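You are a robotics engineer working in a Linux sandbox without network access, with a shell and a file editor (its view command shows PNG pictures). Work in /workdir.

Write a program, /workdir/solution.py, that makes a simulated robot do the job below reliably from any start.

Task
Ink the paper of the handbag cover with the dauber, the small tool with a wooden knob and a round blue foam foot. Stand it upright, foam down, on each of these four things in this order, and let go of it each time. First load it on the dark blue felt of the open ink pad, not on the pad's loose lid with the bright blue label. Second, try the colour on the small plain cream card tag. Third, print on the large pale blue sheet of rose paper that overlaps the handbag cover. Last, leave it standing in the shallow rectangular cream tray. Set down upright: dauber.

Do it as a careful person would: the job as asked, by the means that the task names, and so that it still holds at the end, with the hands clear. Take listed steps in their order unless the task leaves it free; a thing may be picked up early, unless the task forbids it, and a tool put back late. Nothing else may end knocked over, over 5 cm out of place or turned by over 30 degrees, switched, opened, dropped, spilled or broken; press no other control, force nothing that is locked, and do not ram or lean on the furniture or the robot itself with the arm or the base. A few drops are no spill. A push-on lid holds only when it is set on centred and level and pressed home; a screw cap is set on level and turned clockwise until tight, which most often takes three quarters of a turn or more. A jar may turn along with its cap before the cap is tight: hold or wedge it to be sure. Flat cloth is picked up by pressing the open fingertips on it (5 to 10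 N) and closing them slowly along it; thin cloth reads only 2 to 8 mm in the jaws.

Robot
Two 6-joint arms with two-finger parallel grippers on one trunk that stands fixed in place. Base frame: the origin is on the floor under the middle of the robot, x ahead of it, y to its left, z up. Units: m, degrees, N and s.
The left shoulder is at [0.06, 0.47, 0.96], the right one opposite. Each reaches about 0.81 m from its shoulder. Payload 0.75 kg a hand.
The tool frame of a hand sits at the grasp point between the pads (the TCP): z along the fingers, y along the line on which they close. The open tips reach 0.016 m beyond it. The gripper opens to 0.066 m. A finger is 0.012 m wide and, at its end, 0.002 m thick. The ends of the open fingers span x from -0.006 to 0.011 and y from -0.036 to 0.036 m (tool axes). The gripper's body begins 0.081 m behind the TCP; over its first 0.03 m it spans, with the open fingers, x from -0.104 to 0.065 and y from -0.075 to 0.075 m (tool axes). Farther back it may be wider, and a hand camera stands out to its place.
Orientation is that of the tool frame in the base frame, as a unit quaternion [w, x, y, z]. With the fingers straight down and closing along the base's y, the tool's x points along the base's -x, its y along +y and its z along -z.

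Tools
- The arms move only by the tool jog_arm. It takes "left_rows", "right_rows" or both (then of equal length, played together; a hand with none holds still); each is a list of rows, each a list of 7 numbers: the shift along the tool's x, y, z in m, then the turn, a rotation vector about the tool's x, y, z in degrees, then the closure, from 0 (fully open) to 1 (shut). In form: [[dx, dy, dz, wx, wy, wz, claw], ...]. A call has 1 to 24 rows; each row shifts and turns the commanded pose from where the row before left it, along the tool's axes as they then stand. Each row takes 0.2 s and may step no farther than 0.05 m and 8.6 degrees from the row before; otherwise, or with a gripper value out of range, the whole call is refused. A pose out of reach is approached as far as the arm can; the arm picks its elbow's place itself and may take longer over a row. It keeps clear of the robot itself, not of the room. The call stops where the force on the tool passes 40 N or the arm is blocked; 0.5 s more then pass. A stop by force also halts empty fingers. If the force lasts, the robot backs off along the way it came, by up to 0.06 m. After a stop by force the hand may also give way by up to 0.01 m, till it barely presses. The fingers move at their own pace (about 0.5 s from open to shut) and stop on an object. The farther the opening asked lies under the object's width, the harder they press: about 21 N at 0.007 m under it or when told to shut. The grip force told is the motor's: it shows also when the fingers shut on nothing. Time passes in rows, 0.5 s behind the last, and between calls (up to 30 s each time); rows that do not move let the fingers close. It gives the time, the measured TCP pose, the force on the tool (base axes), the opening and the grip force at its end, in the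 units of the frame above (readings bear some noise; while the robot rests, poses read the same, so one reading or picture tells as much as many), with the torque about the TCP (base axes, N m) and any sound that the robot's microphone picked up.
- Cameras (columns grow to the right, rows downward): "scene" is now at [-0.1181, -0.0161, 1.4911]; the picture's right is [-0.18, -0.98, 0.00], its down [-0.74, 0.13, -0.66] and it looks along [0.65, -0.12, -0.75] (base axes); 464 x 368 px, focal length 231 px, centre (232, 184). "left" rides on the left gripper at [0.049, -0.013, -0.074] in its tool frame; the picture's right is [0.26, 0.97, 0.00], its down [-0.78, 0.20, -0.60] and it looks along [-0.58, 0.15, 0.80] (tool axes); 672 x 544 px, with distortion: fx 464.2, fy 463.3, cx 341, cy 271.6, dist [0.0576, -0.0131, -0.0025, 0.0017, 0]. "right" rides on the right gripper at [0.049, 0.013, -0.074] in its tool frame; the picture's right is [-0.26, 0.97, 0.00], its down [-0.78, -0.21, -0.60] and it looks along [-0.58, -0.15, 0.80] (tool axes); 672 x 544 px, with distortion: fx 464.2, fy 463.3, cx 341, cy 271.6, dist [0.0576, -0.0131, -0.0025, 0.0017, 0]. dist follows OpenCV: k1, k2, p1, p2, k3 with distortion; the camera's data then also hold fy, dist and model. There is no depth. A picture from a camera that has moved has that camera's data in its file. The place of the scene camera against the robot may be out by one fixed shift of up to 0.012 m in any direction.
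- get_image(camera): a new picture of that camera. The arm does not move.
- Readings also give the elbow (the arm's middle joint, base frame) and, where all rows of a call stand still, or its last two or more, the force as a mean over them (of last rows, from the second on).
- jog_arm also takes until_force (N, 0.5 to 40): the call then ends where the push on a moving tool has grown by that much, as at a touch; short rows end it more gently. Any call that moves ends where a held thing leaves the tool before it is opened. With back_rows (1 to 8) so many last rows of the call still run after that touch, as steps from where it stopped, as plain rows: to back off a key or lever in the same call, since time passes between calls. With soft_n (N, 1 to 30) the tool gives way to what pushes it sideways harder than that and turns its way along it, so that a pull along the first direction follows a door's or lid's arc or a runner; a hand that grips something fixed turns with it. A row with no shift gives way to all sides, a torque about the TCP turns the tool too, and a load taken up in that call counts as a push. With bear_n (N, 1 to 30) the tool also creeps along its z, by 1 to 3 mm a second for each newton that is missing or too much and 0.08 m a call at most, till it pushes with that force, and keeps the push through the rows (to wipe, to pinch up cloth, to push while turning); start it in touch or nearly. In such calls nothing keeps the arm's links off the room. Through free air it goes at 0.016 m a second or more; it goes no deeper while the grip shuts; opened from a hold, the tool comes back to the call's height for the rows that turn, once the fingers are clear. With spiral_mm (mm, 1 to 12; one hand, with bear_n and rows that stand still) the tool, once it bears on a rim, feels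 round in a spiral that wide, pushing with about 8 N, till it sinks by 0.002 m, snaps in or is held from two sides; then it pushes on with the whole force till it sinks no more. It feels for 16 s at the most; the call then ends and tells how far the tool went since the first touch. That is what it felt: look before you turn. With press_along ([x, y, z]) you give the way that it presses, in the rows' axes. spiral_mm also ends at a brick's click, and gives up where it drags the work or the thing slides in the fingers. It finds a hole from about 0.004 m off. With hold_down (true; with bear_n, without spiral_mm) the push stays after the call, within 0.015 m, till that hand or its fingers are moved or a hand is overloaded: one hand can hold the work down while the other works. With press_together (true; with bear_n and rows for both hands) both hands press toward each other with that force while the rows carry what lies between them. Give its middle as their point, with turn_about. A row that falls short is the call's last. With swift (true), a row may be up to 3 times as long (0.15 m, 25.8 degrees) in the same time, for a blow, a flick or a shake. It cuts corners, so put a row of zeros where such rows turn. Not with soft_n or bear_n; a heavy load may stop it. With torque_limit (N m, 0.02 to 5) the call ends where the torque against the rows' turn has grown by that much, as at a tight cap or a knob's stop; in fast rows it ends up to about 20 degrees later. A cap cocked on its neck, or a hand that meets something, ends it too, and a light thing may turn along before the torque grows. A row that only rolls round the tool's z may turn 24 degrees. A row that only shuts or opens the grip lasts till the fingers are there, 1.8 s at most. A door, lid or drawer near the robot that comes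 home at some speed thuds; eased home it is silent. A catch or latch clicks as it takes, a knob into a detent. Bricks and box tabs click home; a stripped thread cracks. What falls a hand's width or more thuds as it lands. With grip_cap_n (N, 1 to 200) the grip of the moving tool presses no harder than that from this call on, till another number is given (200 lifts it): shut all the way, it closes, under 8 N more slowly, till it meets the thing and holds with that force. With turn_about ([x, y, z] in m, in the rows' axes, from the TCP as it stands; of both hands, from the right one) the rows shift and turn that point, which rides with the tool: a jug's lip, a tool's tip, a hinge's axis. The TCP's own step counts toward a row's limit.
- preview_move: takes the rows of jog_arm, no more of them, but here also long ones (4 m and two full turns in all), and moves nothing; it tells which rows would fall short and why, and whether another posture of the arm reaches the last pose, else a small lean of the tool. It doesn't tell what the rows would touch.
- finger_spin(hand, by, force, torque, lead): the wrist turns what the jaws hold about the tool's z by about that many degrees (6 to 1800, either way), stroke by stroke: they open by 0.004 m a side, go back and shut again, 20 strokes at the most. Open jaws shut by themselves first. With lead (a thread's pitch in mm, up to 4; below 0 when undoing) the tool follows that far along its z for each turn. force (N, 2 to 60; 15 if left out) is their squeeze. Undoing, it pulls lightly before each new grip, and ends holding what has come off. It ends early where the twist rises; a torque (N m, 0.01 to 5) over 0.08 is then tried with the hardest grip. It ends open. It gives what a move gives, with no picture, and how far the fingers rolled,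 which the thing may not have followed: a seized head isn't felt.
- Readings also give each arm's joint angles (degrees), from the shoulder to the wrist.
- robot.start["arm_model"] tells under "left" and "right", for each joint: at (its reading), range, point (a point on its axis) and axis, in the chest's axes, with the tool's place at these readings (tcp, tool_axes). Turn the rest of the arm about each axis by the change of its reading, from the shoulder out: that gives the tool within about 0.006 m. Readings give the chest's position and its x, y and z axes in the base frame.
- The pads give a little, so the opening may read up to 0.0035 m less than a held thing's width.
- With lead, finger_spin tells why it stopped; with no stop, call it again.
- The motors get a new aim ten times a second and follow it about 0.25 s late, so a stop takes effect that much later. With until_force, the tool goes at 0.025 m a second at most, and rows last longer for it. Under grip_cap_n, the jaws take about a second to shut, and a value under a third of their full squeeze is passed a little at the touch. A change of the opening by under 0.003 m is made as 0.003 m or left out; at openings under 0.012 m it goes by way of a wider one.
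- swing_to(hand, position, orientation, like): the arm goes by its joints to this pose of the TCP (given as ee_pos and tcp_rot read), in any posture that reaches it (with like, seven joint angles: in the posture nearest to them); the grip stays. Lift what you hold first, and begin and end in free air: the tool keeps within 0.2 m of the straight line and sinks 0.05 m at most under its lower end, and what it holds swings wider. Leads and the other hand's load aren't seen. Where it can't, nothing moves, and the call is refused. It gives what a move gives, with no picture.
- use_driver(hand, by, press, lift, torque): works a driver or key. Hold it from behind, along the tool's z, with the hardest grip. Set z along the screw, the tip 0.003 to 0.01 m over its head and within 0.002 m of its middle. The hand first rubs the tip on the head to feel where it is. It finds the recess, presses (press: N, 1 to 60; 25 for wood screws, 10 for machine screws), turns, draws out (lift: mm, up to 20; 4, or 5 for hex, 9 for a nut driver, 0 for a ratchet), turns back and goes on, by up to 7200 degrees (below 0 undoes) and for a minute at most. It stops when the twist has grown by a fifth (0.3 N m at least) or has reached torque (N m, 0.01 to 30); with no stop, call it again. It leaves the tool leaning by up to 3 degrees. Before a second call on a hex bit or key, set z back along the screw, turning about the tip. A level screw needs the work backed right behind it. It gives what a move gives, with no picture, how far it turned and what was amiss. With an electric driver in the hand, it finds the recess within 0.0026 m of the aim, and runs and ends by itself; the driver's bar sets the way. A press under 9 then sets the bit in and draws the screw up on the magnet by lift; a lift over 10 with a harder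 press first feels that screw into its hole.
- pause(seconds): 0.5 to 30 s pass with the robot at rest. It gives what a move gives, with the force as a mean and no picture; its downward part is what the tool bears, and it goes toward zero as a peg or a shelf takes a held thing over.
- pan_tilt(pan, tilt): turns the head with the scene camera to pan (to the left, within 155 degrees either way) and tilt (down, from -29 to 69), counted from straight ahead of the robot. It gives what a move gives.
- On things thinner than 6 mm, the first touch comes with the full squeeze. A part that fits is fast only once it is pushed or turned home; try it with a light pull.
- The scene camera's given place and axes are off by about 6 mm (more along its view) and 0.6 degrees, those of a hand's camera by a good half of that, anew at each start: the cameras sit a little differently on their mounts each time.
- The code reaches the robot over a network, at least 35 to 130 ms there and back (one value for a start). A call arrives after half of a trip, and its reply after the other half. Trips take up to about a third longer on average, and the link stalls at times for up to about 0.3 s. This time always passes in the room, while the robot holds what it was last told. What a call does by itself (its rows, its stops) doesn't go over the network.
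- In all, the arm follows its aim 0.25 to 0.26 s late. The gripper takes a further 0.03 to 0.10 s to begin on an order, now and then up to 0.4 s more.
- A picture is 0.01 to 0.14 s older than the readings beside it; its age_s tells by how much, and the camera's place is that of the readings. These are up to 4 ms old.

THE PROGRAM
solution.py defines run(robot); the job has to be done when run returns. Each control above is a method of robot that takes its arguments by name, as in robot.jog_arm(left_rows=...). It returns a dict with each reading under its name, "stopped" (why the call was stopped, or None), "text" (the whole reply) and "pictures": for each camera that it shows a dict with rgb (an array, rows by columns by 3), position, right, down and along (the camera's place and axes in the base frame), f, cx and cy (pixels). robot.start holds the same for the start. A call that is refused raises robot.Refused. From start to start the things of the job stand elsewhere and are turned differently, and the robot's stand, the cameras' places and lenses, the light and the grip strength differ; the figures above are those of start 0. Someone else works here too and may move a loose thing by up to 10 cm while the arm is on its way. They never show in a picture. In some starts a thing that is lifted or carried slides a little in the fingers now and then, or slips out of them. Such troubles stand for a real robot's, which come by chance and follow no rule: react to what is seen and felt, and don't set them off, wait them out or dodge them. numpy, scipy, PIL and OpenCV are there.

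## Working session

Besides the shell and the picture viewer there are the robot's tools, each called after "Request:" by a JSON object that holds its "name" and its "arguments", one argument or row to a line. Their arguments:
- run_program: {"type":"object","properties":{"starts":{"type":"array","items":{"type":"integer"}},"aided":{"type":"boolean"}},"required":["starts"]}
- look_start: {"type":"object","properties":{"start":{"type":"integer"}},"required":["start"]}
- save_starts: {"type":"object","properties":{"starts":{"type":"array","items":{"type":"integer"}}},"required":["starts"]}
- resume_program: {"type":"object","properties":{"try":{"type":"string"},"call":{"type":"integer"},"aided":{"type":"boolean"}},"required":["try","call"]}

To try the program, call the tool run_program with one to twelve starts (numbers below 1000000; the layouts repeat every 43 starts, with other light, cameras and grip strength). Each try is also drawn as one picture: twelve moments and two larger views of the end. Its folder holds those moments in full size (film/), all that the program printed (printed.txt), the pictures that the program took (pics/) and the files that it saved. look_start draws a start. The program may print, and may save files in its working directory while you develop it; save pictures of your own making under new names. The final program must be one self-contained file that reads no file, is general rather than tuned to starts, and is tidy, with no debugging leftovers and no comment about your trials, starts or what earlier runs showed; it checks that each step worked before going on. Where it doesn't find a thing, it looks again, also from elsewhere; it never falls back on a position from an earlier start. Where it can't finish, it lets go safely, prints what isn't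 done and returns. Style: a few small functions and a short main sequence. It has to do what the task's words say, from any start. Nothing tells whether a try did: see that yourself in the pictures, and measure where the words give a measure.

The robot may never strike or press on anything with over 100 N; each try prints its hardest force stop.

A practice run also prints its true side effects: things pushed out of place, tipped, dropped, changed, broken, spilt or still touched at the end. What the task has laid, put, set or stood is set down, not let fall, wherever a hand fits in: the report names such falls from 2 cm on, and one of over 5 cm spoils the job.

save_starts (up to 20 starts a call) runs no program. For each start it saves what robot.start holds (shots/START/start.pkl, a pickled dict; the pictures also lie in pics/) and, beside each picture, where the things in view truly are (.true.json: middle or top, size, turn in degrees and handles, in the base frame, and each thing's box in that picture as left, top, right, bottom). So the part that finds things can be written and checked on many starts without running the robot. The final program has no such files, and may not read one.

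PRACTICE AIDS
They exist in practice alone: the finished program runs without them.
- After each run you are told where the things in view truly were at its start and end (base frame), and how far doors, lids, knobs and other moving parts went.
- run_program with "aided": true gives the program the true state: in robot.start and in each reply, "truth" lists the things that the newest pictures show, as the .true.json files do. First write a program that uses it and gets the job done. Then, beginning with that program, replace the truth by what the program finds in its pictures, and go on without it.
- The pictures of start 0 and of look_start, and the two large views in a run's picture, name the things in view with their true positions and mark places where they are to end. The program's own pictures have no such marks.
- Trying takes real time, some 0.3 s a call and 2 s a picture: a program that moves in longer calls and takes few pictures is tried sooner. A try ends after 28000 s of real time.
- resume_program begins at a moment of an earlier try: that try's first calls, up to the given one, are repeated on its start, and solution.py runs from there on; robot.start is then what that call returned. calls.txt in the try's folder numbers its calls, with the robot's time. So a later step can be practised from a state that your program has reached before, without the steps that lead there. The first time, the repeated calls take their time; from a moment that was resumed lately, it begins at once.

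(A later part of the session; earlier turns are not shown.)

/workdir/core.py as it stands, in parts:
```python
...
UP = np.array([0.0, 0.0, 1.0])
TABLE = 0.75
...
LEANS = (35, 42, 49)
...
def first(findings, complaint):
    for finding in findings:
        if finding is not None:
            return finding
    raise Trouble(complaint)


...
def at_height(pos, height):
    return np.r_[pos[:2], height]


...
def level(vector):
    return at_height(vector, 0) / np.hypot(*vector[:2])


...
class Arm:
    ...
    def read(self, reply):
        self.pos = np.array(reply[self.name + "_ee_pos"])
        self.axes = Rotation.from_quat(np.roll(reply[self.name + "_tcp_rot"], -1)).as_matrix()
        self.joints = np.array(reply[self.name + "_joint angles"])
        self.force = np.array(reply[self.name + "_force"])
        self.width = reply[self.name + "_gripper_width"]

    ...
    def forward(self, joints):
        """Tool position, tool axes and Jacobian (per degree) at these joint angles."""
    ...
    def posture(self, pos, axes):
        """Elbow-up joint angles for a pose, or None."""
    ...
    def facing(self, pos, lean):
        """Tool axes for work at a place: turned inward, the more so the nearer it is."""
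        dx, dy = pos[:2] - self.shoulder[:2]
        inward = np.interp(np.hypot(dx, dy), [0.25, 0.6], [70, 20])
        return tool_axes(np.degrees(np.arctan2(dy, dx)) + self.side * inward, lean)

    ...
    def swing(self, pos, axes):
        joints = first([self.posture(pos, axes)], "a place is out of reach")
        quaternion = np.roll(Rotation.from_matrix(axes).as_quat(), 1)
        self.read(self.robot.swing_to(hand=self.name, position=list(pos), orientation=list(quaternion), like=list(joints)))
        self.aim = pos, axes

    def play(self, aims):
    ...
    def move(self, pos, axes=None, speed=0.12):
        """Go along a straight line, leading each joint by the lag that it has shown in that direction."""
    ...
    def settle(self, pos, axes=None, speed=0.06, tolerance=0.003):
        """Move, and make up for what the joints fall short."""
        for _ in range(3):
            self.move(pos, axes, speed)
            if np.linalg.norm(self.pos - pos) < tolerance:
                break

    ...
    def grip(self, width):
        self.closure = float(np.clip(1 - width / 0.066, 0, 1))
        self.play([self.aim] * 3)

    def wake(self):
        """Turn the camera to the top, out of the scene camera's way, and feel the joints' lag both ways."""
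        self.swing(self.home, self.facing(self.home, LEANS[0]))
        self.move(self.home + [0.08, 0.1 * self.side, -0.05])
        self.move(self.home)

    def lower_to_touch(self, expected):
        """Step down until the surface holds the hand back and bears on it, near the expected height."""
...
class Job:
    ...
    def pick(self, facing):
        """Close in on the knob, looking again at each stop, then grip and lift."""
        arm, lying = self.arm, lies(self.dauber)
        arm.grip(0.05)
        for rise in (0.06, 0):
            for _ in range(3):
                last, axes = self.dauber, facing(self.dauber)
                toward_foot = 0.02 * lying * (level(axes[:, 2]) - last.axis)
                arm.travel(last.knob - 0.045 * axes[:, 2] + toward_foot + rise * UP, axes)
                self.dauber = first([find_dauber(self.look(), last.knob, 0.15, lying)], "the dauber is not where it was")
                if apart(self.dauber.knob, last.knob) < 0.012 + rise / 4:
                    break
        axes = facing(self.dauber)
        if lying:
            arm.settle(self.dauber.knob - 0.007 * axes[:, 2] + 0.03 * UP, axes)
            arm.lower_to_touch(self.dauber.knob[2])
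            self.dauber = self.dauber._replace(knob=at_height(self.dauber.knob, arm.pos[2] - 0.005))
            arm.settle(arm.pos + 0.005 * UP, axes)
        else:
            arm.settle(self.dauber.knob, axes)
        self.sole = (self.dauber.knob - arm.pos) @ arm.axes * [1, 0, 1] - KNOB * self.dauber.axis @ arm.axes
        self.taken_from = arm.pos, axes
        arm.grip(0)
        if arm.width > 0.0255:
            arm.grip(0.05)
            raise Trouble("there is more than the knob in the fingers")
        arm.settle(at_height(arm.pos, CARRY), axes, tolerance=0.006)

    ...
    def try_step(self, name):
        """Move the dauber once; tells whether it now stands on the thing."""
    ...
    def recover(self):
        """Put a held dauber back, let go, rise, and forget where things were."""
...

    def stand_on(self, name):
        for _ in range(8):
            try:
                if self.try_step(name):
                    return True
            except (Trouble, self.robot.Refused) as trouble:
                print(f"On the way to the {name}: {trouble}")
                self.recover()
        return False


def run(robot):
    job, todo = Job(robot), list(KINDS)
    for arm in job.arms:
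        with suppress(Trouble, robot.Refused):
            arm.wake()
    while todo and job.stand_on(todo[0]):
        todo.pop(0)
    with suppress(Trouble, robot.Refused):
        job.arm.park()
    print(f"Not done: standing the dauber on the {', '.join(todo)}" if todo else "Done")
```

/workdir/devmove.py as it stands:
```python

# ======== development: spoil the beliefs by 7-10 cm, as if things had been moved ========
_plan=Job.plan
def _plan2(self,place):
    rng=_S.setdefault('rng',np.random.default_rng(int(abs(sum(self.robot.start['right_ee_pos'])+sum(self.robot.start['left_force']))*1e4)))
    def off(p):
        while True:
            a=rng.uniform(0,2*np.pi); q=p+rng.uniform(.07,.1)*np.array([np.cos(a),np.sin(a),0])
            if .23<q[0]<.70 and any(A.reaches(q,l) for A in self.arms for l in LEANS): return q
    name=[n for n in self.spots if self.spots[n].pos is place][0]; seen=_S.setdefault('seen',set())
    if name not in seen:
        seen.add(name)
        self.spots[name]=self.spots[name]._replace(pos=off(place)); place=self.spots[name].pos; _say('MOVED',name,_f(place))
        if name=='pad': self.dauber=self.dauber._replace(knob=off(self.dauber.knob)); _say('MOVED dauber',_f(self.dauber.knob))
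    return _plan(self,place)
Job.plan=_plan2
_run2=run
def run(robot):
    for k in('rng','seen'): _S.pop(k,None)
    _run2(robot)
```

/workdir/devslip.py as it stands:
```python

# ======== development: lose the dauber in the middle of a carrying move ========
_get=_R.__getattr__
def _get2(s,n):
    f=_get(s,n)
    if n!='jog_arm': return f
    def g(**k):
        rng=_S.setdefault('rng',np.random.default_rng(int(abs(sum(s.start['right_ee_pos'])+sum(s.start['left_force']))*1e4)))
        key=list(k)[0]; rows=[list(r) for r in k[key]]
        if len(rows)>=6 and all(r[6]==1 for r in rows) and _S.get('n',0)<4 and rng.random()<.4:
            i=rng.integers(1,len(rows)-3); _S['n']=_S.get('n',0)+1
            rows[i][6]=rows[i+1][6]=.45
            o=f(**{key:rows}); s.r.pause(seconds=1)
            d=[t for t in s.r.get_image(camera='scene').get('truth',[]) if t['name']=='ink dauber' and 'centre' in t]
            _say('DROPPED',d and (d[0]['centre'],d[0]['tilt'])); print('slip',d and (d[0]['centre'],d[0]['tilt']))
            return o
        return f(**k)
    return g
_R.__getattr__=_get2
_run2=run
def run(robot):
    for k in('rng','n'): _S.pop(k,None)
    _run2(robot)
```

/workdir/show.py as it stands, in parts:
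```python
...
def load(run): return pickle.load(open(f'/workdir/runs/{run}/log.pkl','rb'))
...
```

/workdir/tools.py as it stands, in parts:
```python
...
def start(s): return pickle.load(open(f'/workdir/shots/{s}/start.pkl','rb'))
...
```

```bash
cd /workdir; python - <<'E'
s=open('core.py').read()
def rep(a,b,n=1):
    global s
    assert s.count(a)==n,(s.count(a),a)
    s=s.replace(a,b)
rep('''        joints = first([self.posture(pos, axes)], "a place is out of reach")
        quaternion = np.roll(Rotation.from_matrix(axes).as_quat(), 1)
        self.read(self.robot.swing_to(hand=self.name, position=list(pos), orientation=list(quaternion), like=list(joints)))
        self.aim = pos, axes
''','''        """Go to a pose by turning each joint evenly."""
        goal = first([self.posture(pos, axes)], "a place is out of reach")
        count = int(np.abs(goal - self.joints).sum() / 8) + 2
        self.play([self.forward(joints)[:2] for joints in np.linspace(self.joints, goal, count)[1:]])
''')
rep('''            arm.settle(self.dauber.knob - 0.007 * axes[:, 2] + 0.03 * UP, axes)
            arm.lower_to_touch(self.dauber.knob[2])
            self.dauber = self.dauber._replace(knob=at_height(self.dauber.knob, arm.pos[2] - 0.005))
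            arm.settle(arm.pos + 0.005 * UP, axes)
''','''            arm.grip(0.04)
            arm.settle(at_height(self.dauber.knob, TABLE + 0.05) - 0.005 * level(axes[:, 2]), axes)
            arm.lower_to_touch(TABLE + 0.017)
            self.dauber = self.dauber._replace(knob=at_height(self.dauber.knob, arm.pos[2] - 0.004))
            arm.settle(arm.pos + 0.003 * UP, axes, tolerance=0.002)
''')
rep("for _ in range(8):\n            try:","for _ in range(12):\n            try:")
open('core.py','w').write(s)
E
cat > tmp/t_wake.py <<'E'
import sys,pickle,glob,numpy as np
sys.path.insert(0,'/workdir')
import core as C
from types import SimpleNamespace as NS
R=[]
for f in glob.glob('/workdir/shots/*/start.pkl'):
    st=pickle.load(open(f,'rb'))
    for n in('left','right'):
        a=C.Arm(NS(start=st),n); g=a.posture(a.home,a.facing(a.home,35))
        P=np.array([a.forward(j)[0] for j in np.linspace(a.joints,g,30)])
        R.append((P[:,2].min(),a.pos[2],P[:,0].min(),P[:,0].max(),abs(P[:,1]).max(),np.linalg.norm(P[0]-a.pos),a.joints[5],abs(g-a.joints).max()))
R=np.array(R); print('zmin z0 xmin xmax |y| modelerr j6 dj'); print(R.min(0).round(3)); print(R.max(0).round(3))
E
python tmp/t_wake.py
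sed -i 's/_S.get(.n.,0)<4 and rng.random()<.4:/_S.get("n",0)<3 and abs(s.job.arm.axes[2,2]+.74)<.1 and not s.job.fallen and rng.random()<.3:/' devslip.py
cat >> devslip.py <<'E'
_init=Job.__init__
def _init2(self,robot): _init(self,robot); robot.job=self; self.fallen=False
Job.__init__=_init2
_puf=Job.pick_up_fallen
def _puf2(self):
    self.fallen=True
    try: _puf(self)
    finally: self.fallen=False
Job.pick_up_fallen=_puf2
E
grep -n "rng.random" devslip.py; cat core.py devwrap.py devslip.py > solution.py; python -c "import solution"
```

```text
zmin z0 xmin xmax |y| modelerr j6 dj
[ 0.955  0.954  0.264  0.36   0.52   0.    72.5   58.502]
[1.00000e+00 1.09800e+00 3.60000e-01 4.58000e-01 7.70000e-01 1.00000e-03
 1.01300e+02 1.38362e+02]
10:        if len(rows)>=6 and all(r[6]==1 for r in rows) and _S.get("n",0)<3 and abs(s.job.arm.axes[2,2]+.74)<.1 and not s.job.fallen and rng.random()<.3:
```

```bash
cd /workdir; python - <<'E'
s=open('core.py').read()
def rep(a,b,n=1):
    global s
    assert s.count(a)==n,(s.count(a),a)
    s=s.replace(a,b)
rep('''        self.swing(self.home, self.facing(self.home, LEANS[0]))
        self.move(self.home + [''','''        axes = self.facing(self.home, LEANS[0])
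        quaternion = np.roll(Rotation.from_matrix(axes).as_quat(), 1)
        self.read(self.robot.swing_to(hand=self.name, position=list(self.home), orientation=list(quaternion),
                                      like=list(self.posture(self.home, axes))))
        self.aim = self.home, axes
        self.move(self.home + [''')
open('core.py','w').write(s)
E
cat core.py devwrap.py devslip.py > solution.py; python -c "import solution"
```

```text
(no output)
```

Request:
{"name": "run_program", "arguments": {
  "starts": [55,61,65,66,67,68],
  "aided": true
}}

```text
start 55: the program ran to its end; ended at 217 s after 185 calls; force stops 0; side effects: none; picture: runs/016_start55/film.png
truly, at the start (base frame, m): ink dauber middle [0.569, -0.158, 0.783], turned -97.0 degrees; ink pad middle [0.268, 0.067, 0.756], turned 14.0 degrees; card tag middle [0.336, 0.175, 0.75], turned -33.0 degrees; rose paper middle [0.568, 0.197, 0.751], its own corners [[0.452, 0.253, 0.75], [0.477, 0.107, 0.75], [0.684, 0.142, 0.75], [0.659, 0.288, 0.751]], 100% lying open; scrap tray top [0.248, -0.265, 0.753], turned -79.0 degrees; card tag middle [0.515, -0.435, 0.75], turned -84.0 degrees; card tag middle [0.51, -0.6, 0.75], turned -81.0 degrees; eraser middle [0.545, -0.355, 0.756], turned -20.0 degrees; scrap tray middle [0.248, -0.265, 0.762], turned 9.0 degrees; green card leaf middle [0.66, -0.472, 0.764], turned to 158.0 degrees (shut 180.0, open 0.0); bone folder middle [0.485, -0.234, 0.753], turned -76.0 degrees; folded card middle [0.66, -0.475, 0.75], turned -87.0 degrees; rubber stamp middle [0.59, -0.275, 0.763], turned -78.0 degrees; brayer middle [0.547, -0.04, 0.753], turned -77.0 degrees; yellow card leaf middle [0.665, -0.597, 0.764], turned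 to 158.0 degrees (shut 180.0, open 0.0); handbag cover middle [0.591, 0.225, 0.75], turned -80.0 degrees
truly, at the end (base frame, m): ink dauber middle [0.238, -0.265, 0.787], turned 18.0 degrees; ink pad middle [0.268, 0.068, 0.756], turned 14.0 degrees; card tag middle [0.336, 0.175, 0.75], turned -33.0 degrees; rose paper middle [0.568, 0.197, 0.751], its own corners [[0.452, 0.253, 0.75], [0.477, 0.107, 0.75], [0.684, 0.142, 0.75], [0.659, 0.288, 0.751]], 100% lying open; scrap tray top [0.248, -0.264, 0.753], turned -80.0 degrees; card tag middle [0.51, -0.6, 0.75], turned -81.0 degrees; card tag middle [0.515, -0.435, 0.75], turned -84.0 degrees; eraser middle [0.545, -0.355, 0.756], turned -20.0 degrees; bare handbag cover middle [0.53, 0.726, 0.75], turned -92.0 degrees; emery board middle [0.625, 0.506, 0.751], turned -89.0 degrees; handbag cover back panel middle [0.569, 0.347, 0.757], turned to -7.9 degrees (shut 90.0, open 0.0); scrap tray middle [0.248, -0.264, 0.762], turned 8.0 degrees; green card leaf middle [0.66, -0.472, 0.764], turned to 158.0 degrees (shut 180.0, open 0.0); yellow card leaf middle [0.665, -0.597, 0.764], turned to 158.0 degrees (shut 180.0, open 0.0); bone folder middle [0.485, -0.234, 0.753], turned -76.0 degrees; handbag cover spine middle [0.58, 0.288, 0.75], turned to -0.3 degrees (shut 90.0, open 0.0)
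truly, parts that move: green card leaf turns from 180 (shut) to 0 (open) degrees: 158 at the start, 158 to 158 on the way, 158 at the end; yellow card leaf turns from 180 (shut) to 0 (open) degrees: 158 at the start, 158 to 158 on the way, 158 at the end; handbag cover back panel turns from 90 (shut) to 0 (open) degrees: -7.8 at the start, -7.9 to -7.8 on the way, -7.9 at the end; handbag cover spine turns from 90 (shut) to 0 (open) degrees: -0.4 at the start, -0.4 to -0.3 on the way, -0.3 at the end; brayer roller turns from 0 (shut) to 360 (open) degrees: 0 at the start, 0 to 0 on the way, 0 at the end
slip ([0.281, 0.083, 0.795], 0)
On the way to the tag: the dauber is not in the fingers
Done
pad:1(6 3 39) tag:1(1 2 33) paper:1(1 2 33) tray:1(-10 -1 25) t 216.8

start 61: the program ran to its end; ended at 175 s after 137 calls; force stops 0; side effects: none; picture: runs/016_start61/film.png
truly, at the start (base frame, m): ink dauber middle [0.674, -0.2, 0.783], turned 124.0 degrees; ink pad middle [0.449, -0.015, 0.756], turned -119.0 degrees; card tag middle [0.319, 0.052, 0.75], turned -49.0 degrees; rose paper middle [0.618, 0.197, 0.751], its own corners [[0.502, 0.253, 0.75], [0.527, 0.107, 0.75], [0.734, 0.142, 0.75], [0.709, 0.288, 0.751]], 100% lying open; scrap tray top [0.286, -0.122, 0.753], turned 135.0 degrees; scrap tray middle [0.286, -0.122, 0.762], turned -137.0 degrees; card tag middle [0.56, -0.6, 0.75], turned -81.0 degrees
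truly, at the end (base frame, m): ink dauber middle [0.286, -0.117, 0.787], turned 170.0 degrees; ink pad middle [0.449, -0.015, 0.756], turned -119.0 degrees; card tag middle [0.319, 0.052, 0.75], turned -49.0 degrees; rose paper middle [0.619, 0.198, 0.751], its own corners [[0.503, 0.253, 0.75], [0.528, 0.107, 0.75], [0.735, 0.143, 0.75], [0.71, 0.289, 0.751]], 100% lying open; scrap tray top [0.286, -0.122, 0.753], turned 135.0 degrees; card tag middle [0.56, -0.6, 0.75], turned -81.0 degrees; card tag middle [0.565, -0.435, 0.75], turned -84.0 degrees; eraser middle [0.595, -0.355, 0.756], turned -20.0 degrees; bare handbag cover middle [0.58, 0.726, 0.75], turned -92.0 degrees; handbag cover back panel middle [0.619, 0.347, 0.757], turned to -7.9 degrees (shut 90.0, open 0.0); emery board middle [0.675, 0.506, 0.751], turned -89.0 degrees; bone folder middle [0.535, -0.234, 0.753], turned -76.0 degrees; green card leaf middle [0.71, -0.472, 0.764], turned to 158.0 degrees (shut 180.0, open 0.0); bare handbag cover spine middle [0.582, 0.79, 0.75], turned to 0.0 degrees (shut 90.0, open 0.0); yellow card leaf middle [0.715, -0.597, 0.764], turned to 158.0 degrees (shut 180.0, open 0.0); handbag cover spine middle [0.63, 0.288, 0.75], turned to -0.3 degrees (shut 90.0, open 0.0)
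truly, parts that move: handbag cover back panel turns from 90 (shut) to 0 (open) degrees: -7.8 at the start, -7.9 to -7.8 on the way, -7.9 at the end; bare handbag cover spine turns from 90 (shut) to 0 (open) degrees: 0 at the start, 0 to 0 on the way, 0 at the end; handbag cover spine turns from 90 (shut) to 0 (open) degrees: -0.4 at the start, -0.4 to -0.3 on the way, -0.3 at the end; green card leaf turns from 180 (shut) to 0 (open) degrees: 158 at the start, 158 to 158 on the way, 158 at the end; yellow card leaf turns from 180 (shut) to 0 (open) degrees: 158 at the start, 158 to 158 on the way, 158 at the end; brayer roller turns from 0 (shut) to 360 (open) degrees: 0 at the start, 0 to 0 on the way, 0 at the end
Done
pad:1(-4 4 39) tag:1(1 -5 33) paper:1(-9 8 33) tray:1(0 5 25) t 175.2

start 65: the program ran to its end; ended at 188 s after 155 calls; force stops 0; side effects: none; picture: runs/016_start65/film.png
truly, at the start (base frame, m): ink dauber middle [0.549, -0.238, 0.783], turned -135.0 degrees; ink pad middle [0.39, 0.019, 0.756], turned -179.0 degrees; card tag middle [0.335, 0.22, 0.75], turned -155.0 degrees; rose paper middle [0.568, 0.147, 0.751], its own corners [[0.452, 0.203, 0.75], [0.477, 0.057, 0.75], [0.684, 0.092, 0.75], [0.659, 0.238, 0.751]], 100% lying open; scrap tray top [0.317, -0.306, 0.753], turned 93.0 degrees; scrap tray middle [0.317, -0.306, 0.762], turned -179.0 degrees; bone folder middle [0.485, -0.284, 0.753], turned -76.0 degrees; brayer middle [0.547, -0.09, 0.753], turned -78.0 degrees; brayer roller middle [0.597, -0.079, 0.761], turned to 0.0 degrees (shut 0.0, open 360.0); rubber stamp middle [0.59, -0.325, 0.763], turned -78.0 degrees; glue jar lid middle [0.66, -0.164, 0.756], turned -90.0 degrees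; eraser middle [0.545, -0.405, 0.756], turned -20.0 degrees; handbag cover middle [0.591, 0.175, 0.75], turned -80.0 degrees; handbag cover spine middle [0.58, 0.238, 0.751], turned to -0.4 degrees (shut 90.0, open 0.0); handbag cover back panel middle [0.569, 0.297, 0.757], turned to -7.8 degrees (shut 90.0, open 0.0); pencil middle [0.657, -0.065, 0.754], turned -62.0 degrees
truly, at the end (base frame, m): ink dauber middle [0.318, -0.307, 0.787], turned -125.0 degrees; ink pad middle [0.39, 0.019, 0.756], turned -179.0 degrees; card tag middle [0.335, 0.22, 0.75], turned -155.0 degrees; rose paper middle [0.567, 0.147, 0.751], its own corners [[0.451, 0.202, 0.75], [0.476, 0.057, 0.75], [0.683, 0.092, 0.75], [0.657, 0.238, 0.751]], 100% lying open; scrap tray top [0.317, -0.306, 0.753], turned 93.0 degrees; card tag middle [0.515, -0.485, 0.75], turned -84.0 degrees; card tag middle [0.51, -0.65, 0.75], turned -81.0 degrees; eraser middle [0.545, -0.405, 0.756], turned -20.0 degrees; scrap tray middle [0.317, -0.306, 0.762], turned -179.0 degrees; bare handbag cover middle [0.53, 0.676, 0.75], turned -92.0 degrees; bone folder middle [0.485, -0.284, 0.753], turned -76.0 degrees; emery board middle [0.625, 0.456, 0.751], turned -89.0 degrees; bare handbag cover spine middle [0.532, 0.74, 0.75], turned to 0.0 degrees (shut 90.0, open 0.0); green card leaf middle [0.66, -0.522, 0.764], turned to 158.0 degrees (shut 180.0, open 0.0); rubber stamp middle [0.59, -0.325, 0.763], turned -78.0 degrees; handbag cover back panel middle [0.569, 0.297, 0.757], turned to -7.9 degrees (shut 90.0, open 0.0)
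truly, parts that move: brayer roller turns from 0 (shut) to 360 (open) degrees: 0 at the start, 0 to 0 on the way, 0 at the end; handbag cover spine turns from 90 (shut) to 0 (open) degrees: -0.4 at the start, -0.4 to -0.3 on the way, -0.3 at the end; handbag cover back panel turns from 90 (shut) to 0 (open) degrees: -7.8 at the start, -7.9 to -7.8 on the way, -7.9 at the end; bare handbag cover spine turns from 90 (shut) to 0 (open) degrees: 0 at the start, 0 to 0 on the way, 0 at the end; green card leaf turns from 180 (shut) to 0 (open) degrees: 158 at the start, 158 to 158 on the way, 158 at the end; yellow card leaf turns from 180 (shut) to 0 (open) degrees: 158 at the start, 158 to 158 on the way, 158 at the end
Done
pad:1(-1 1 39) tag:1(2 5 33) paper:1(2 5 33) tray:1(1 -1 25) t 188.3

start 66: the program ran to its end; ended at 1625 s after 1152 calls; force stops 0; side effects: dauber tipped; dauber was dropped, not set down; picture: runs/016_start66/film.png
truly, at the start (base frame, m): ink dauber middle [0.704, -0.234, 0.783], turned -7.0 degrees; ink pad middle [0.333, -0.093, 0.756], turned -160.0 degrees; card tag middle [0.326, 0.189, 0.75], turned -46.0 degrees; rose paper middle [0.618, 0.147, 0.751], its own corners [[0.502, 0.203, 0.75], [0.527, 0.057, 0.75], [0.734, 0.092, 0.75], [0.709, 0.238, 0.751]], 100% lying open; scrap tray top [0.415, -0.341, 0.753], turned 90.0 degrees; card tag middle [0.56, -0.65, 0.75], turned -81.0 degrees; handbag cover middle [0.641, 0.175, 0.75], turned -80.0 degrees; handbag cover spine middle [0.63, 0.238, 0.751], turned to -0.4 degrees (shut 90.0, open 0.0); handbag cover back panel middle [0.619, 0.297, 0.757], turned to -7.8 degrees (shut 90.0, open 0.0)
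truly, at the end (base frame, m): ink pad middle [0.334, -0.094, 0.756], turned -160.0 degrees; card tag middle [0.326, 0.189, 0.75], turned -46.0 degrees; rose paper middle [0.618, 0.147, 0.751], its own corners [[0.502, 0.203, 0.75], [0.527, 0.057, 0.75], [0.734, 0.092, 0.75], [0.709, 0.238, 0.751]], 100% lying open; scrap tray top [0.415, -0.341, 0.753], turned 90.0 degrees; scrap tray middle [0.415, -0.341, 0.762], turned 178.0 degrees; card tag middle [0.565, -0.485, 0.75], turned -84.0 degrees; card tag middle [0.56, -0.65, 0.75], turned -81.0 degrees; bare handbag cover middle [0.58, 0.676, 0.75], turned -92.0 degrees; bone folder middle [0.535, -0.284, 0.753], turned -76.0 degrees; handbag cover top strip middle [0.61, 0.35, 0.758], turned to 97.9 degrees (shut 90.0, open 0.0); bare handbag cover spine middle [0.582, 0.74, 0.75], turned to 0.0 degrees (shut 90.0, open 0.0); emery board middle [0.675, 0.456, 0.751], turned -89.0 degrees; rubber stamp middle [0.64, -0.325, 0.763], turned -78.0 degrees; handbag cover back panel middle [0.619, 0.297, 0.757], turned to -7.8 degrees (shut 90.0, open 0.0); green card leaf middle [0.71, -0.522, 0.764], turned to 158.0 degrees (shut 180.0, open 0.0); bare handbag cover back panel middle [0.584, 0.8, 0.75], turned to 0.0 degrees (shut 90.0, open 0.0)
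truly, parts that move: handbag cover spine turns from 90 (shut) to 0 (open) degrees: -0.4 at the start, -0.4 to -0.4 on the way, -0.4 at the end; handbag cover back panel turns from 90 (shut) to 0 (open) degrees: -7.8 at the start, -7.8 to -7.8 on the way, -7.8 at the end; handbag cover top strip turns from 90 (shut) to 0 (open) degrees: 97.9 at the start, 97.9 to 97.9 on the way, 97.9 at the end; bare handbag cover spine turns from 90 (shut) to 0 (open) degrees: 0 at the start, 0 to 0 on the way, 0 at the end; handbag cover flap turns from 90 (shut) to 0 (open) degrees: 90.3 at the start, 90.3 to 90.3 on the way, 90.3 at the end; bare handbag cover back panel turns from 90 (shut) to 0 (open) degrees: 0 at the start, 0 to 0 on the way, 0 at the end; green card leaf turns from 180 (shut) to 0 (open) degrees: 158 at the start, 158 to 158 on the way, 158 at the end; brayer roller turns from 0 (shut) to 360 (open) degrees: 0 at the start, 0 to 0 on the way, 0 at the end
slip ([0.463, -0.108, 0.764], 94)
On the way to the pad: the dauber is not in the fingers
slip ([0.395, 0.002, 0.764], 94)
On the way to the pad: the dauber is not in the fingers
slip ([0.199, 0.056, 0.06], 94)
On the way to the tag: the dauber is not in the fingers
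On the way to the tag: the dauber was not found
On the way to the tag: the dauber was not found
On the way to the tag: the dauber was not found
On the way to the tag: the dauber was not found
On the way to the tag: the dauber was not found
On the way to the tag: the dauber was not found
On the way to the tag: the dauber was not found
On the way to the tag: the dauber was not found
On the way to the tag: the dauber was not found
On the way to the tag: the dauber was not found
On the way to the tag: the dauber was not found
Not done: standing the dauber on the tag, paper, tray
pad:1(6 -2 39) t 1624.5

start 67: the program ran to its end; ended at 467 s after 340 calls; force stops 0; side effects: none; picture: runs/016_start67/film.png
truly, at the start (base frame, m): ink dauber middle [0.556, -0.245, 0.783], turned 73.0 degrees; ink pad middle [0.31, 0.0, 0.756], turned -135.0 degrees; card tag middle [0.349, 0.178, 0.75], turned -101.0 degrees; rose paper middle [0.568, 0.147, 0.751], its own corners [[0.452, 0.203, 0.75], [0.477, 0.057, 0.75], [0.684, 0.092, 0.75], [0.659, 0.238, 0.751]], 100% lying open; scrap tray top [0.314, -0.273, 0.753], turned 108.0 degrees; scrap tray middle [0.314, -0.273, 0.762], turned -164.0 degrees; bone folder middle [0.485, -0.284, 0.753], turned -76.0 degrees; brayer middle [0.547, -0.09, 0.753], turned -78.0 degrees; brayer roller middle [0.597, -0.079, 0.761], turned to 0.0 degrees (shut 0.0, open 360.0); rubber stamp middle [0.59, -0.325, 0.763], turned -78.0 degrees; eraser middle [0.545, -0.405, 0.756], turned -20.0 degrees; glue jar lid middle [0.66, -0.164, 0.756], turned -90.0 degrees; handbag cover middle [0.591, 0.175, 0.75], turned -80.0 degrees; pencil middle [0.657, -0.065, 0.754], turned -62.0 degrees; rubber stamp middle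 [0.655, -0.345, 0.763], turned -98.0 degrees; handbag cover spine middle [0.58, 0.238, 0.751], turned to -0.4 degrees (shut 90.0, open 0.0)
truly, at the end (base frame, m): ink dauber middle [0.31, -0.274, 0.787], turned -17.0 degrees; ink pad middle [0.31, 0.0, 0.756], turned -135.0 degrees; card tag middle [0.349, 0.178, 0.75], turned -101.0 degrees; rose paper middle [0.568, 0.147, 0.751], its own corners [[0.452, 0.203, 0.75], [0.477, 0.057, 0.75], [0.684, 0.092, 0.75], [0.659, 0.238, 0.751]], 100% lying open; scrap tray top [0.314, -0.273, 0.753], turned 108.0 degrees; card tag middle [0.515, -0.485, 0.75], turned -84.0 degrees; card tag middle [0.51, -0.65, 0.75], turned -81.0 degrees; eraser middle [0.545, -0.405, 0.756], turned -20.0 degrees; bare handbag cover middle [0.53, 0.676, 0.75], turned -92.0 degrees; scrap tray middle [0.314, -0.273, 0.762], turned -164.0 degrees; bone folder middle [0.485, -0.284, 0.753], turned -76.0 degrees; emery board middle [0.625, 0.456, 0.751], turned -89.0 degrees; bare handbag cover spine middle [0.532, 0.74, 0.75], turned to 0.0 degrees (shut 90.0, open 0.0); green card leaf middle [0.66, -0.522, 0.764], turned to 158.0 degrees (shut 180.0, open 0.0); rubber stamp middle [0.59, -0.325, 0.763], turned -78.0 degrees; folded card middle [0.66, -0.525, 0.75], turned -87.0 degrees
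truly, parts that move: brayer roller turns from 0 (shut) to 360 (open) degrees: 0 at the start, 0 to 0 on the way, 0 at the end; handbag cover spine turns from 90 (shut) to 0 (open) degrees: -0.4 at the start, -0.4 to -0.3 on the way, -0.3 at the end; bare handbag cover spine turns from 90 (shut) to 0 (open) degrees: 0 at the start, 0 to 0 on the way, 0 at the end; handbag cover back panel turns from 90 (shut) to 0 (open) degrees: -7.8 at the start, -7.9 to -7.8 on the way, -7.9 at the end; green card leaf turns from 180 (shut) to 0 (open) degrees: 158 at the start, 158 to 158 on the way, 158 at the end; yellow card leaf turns from 180 (shut) to 0 (open) degrees: 158 at the start, 158 to 158 on the way, 158 at the end
slip ([0.329, 0.306, 0.764], 94)
On the way to the tag: the dauber is not in the fingers
slip ([0.34, 0.274, 0.764], 94)
On the way to the tag: the dauber is not in the fingers
slip ([0.466, 0.03, 0.764], 94)
On the way to the tray: the dauber is not in the fingers
Done
pad:1(-2 -2 39) tag:1(3 -10 33) paper:1(-3 7 33) tray:1(-4 -1 25) t 467.4

start 68: the program ran to its end; ended at 782 s after 548 calls; force stops 0; side effects: none; picture: runs/016_start68/film.png
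truly, at the start (base frame, m): ink dauber middle [0.555, -0.233, 0.783], turned -127.0 degrees; ink pad middle [0.403, 0.005, 0.756], turned 177.0 degrees; card tag middle [0.351, 0.205, 0.75], turned -108.0 degrees; rose paper middle [0.568, 0.147, 0.751], its own corners [[0.452, 0.203, 0.75], [0.477, 0.057, 0.75], [0.684, 0.092, 0.75], [0.659, 0.238, 0.751]], 100% lying open; scrap tray top [0.3, -0.194, 0.753], turned -71.0 degrees; scrap tray middle [0.3, -0.194, 0.762], turned 17.0 degrees; bone folder middle [0.485, -0.284, 0.753], turned -76.0 degrees; brayer middle [0.547, -0.09, 0.753], turned -78.0 degrees; brayer roller middle [0.597, -0.079, 0.761], turned to 0.0 degrees (shut 0.0, open 360.0); rubber stamp middle [0.59, -0.325, 0.763], turned -78.0 degrees
truly, at the end (base frame, m): ink dauber middle [0.299, -0.194, 0.787], turned -153.0 degrees; ink pad middle [0.402, 0.002, 0.756], turned 176.0 degrees; card tag middle [0.351, 0.205, 0.75], turned -108.0 degrees; rose paper middle [0.569, 0.154, 0.751], its own corners [[0.453, 0.208, 0.75], [0.479, 0.063, 0.75], [0.686, 0.1, 0.75], [0.659, 0.246, 0.751]], 100% lying open; scrap tray top [0.3, -0.194, 0.753], turned -71.0 degrees; card tag middle [0.515, -0.485, 0.75], turned -84.0 degrees; card tag middle [0.51, -0.65, 0.75], turned -81.0 degrees; eraser middle [0.545, -0.405, 0.756], turned -20.0 degrees; bare handbag cover middle [0.53, 0.676, 0.75], turned -92.0 degrees; bone folder middle [0.485, -0.284, 0.753], turned -76.0 degrees; emery board middle [0.625, 0.456, 0.751], turned -89.0 degrees; bare handbag cover spine middle [0.532, 0.74, 0.75], turned to 0.0 degrees (shut 90.0, open 0.0); green card leaf middle [0.66, -0.522, 0.764], turned to 158.0 degrees (shut 180.0, open 0.0); rubber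 stamp middle [0.59, -0.325, 0.763], turned -78.0 degrees; handbag cover back panel middle [0.569, 0.297, 0.757], turned to -8.0 degrees (shut 90.0, open 0.0); yellow card leaf middle [0.665, -0.647, 0.764], turned to 158.0 degrees (shut 180.0, open 0.0)
truly, parts that move: brayer roller turns from 0 (shut) to 360 (open) degrees: 0 at the start, 0 to 0 on the way, 0 at the end; handbag cover top strip turns from 90 (shut) to 0 (open) degrees: 97.9 at the start, 97.9 to 97.9 on the way, 97.9 at the end; bare handbag cover spine turns from 90 (shut) to 0 (open) degrees: 0 at the start, 0 to 0 on the way, 0 at the end; handbag cover flap turns from 90 (shut) to 0 (open) degrees: 90.3 at the start, 90.3 to 90.3 on the way, 90.3 at the end; handbag cover back panel turns from 90 (shut) to 0 (open) degrees: -7.8 at the start, -8 to -7.8 on the way, -8 at the end; bare handbag cover back panel turns from 90 (shut) to 0 (open) degrees: 0 at the start, 0 to 0 on the way, 0 at the end; handbag cover spine turns from 90 (shut) to 0 (open) degrees: -0.4 at the start, -0.4 to -0.3 on the way, -0.3 at the end; green card leaf turns from 180 (shut) to 0 (open) degrees: 158 at the start, 158 to 158 on the way, 158 at the end
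slip ([0.457, 0.128, 0.764], 94)
On the way to the tag: the dauber is not in the fingers
slip ([0.51, 0.167, 0.764], 94)
On the way to the tag: the dauber is not in the fingers
slip ([0.447, -0.073, 0.764], 94)
On the way to the tray: the dauber is not in the fingers
Done
pad:1(10 -2 39) tag:1(5 -3 33) paper:1(-8 0 33) tray:1(-1 0 25) t 782.3
```

```bash
cd /workdir; cp core.py tmp/core_v8.py; python - <<'E'
s=open('core.py').read()
a=s.index("    def stand_on(self, name):"); b=s.index("def run(robot):")
s=s[:a]+'''    def stand_on(self, name):
        """Keep at one step until it is done, or has gone wrong four times running."""
        setbacks = 0
        for _ in range(12):
            try:
                if self.try_step(name):
                    return True
                setbacks = 0
            except (Trouble, self.robot.Refused) as trouble:
                print(f"On the way to the {name}: {trouble}")
                self.recover()
                setbacks += 1
            if setbacks == 4:
                break
        return False


'''+s[b:]
open('core.py','w').write(s)
E
cat core.py devwrap.py devmove.py > solution.py; python -c "import solution"
```

```text
(no output)
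```

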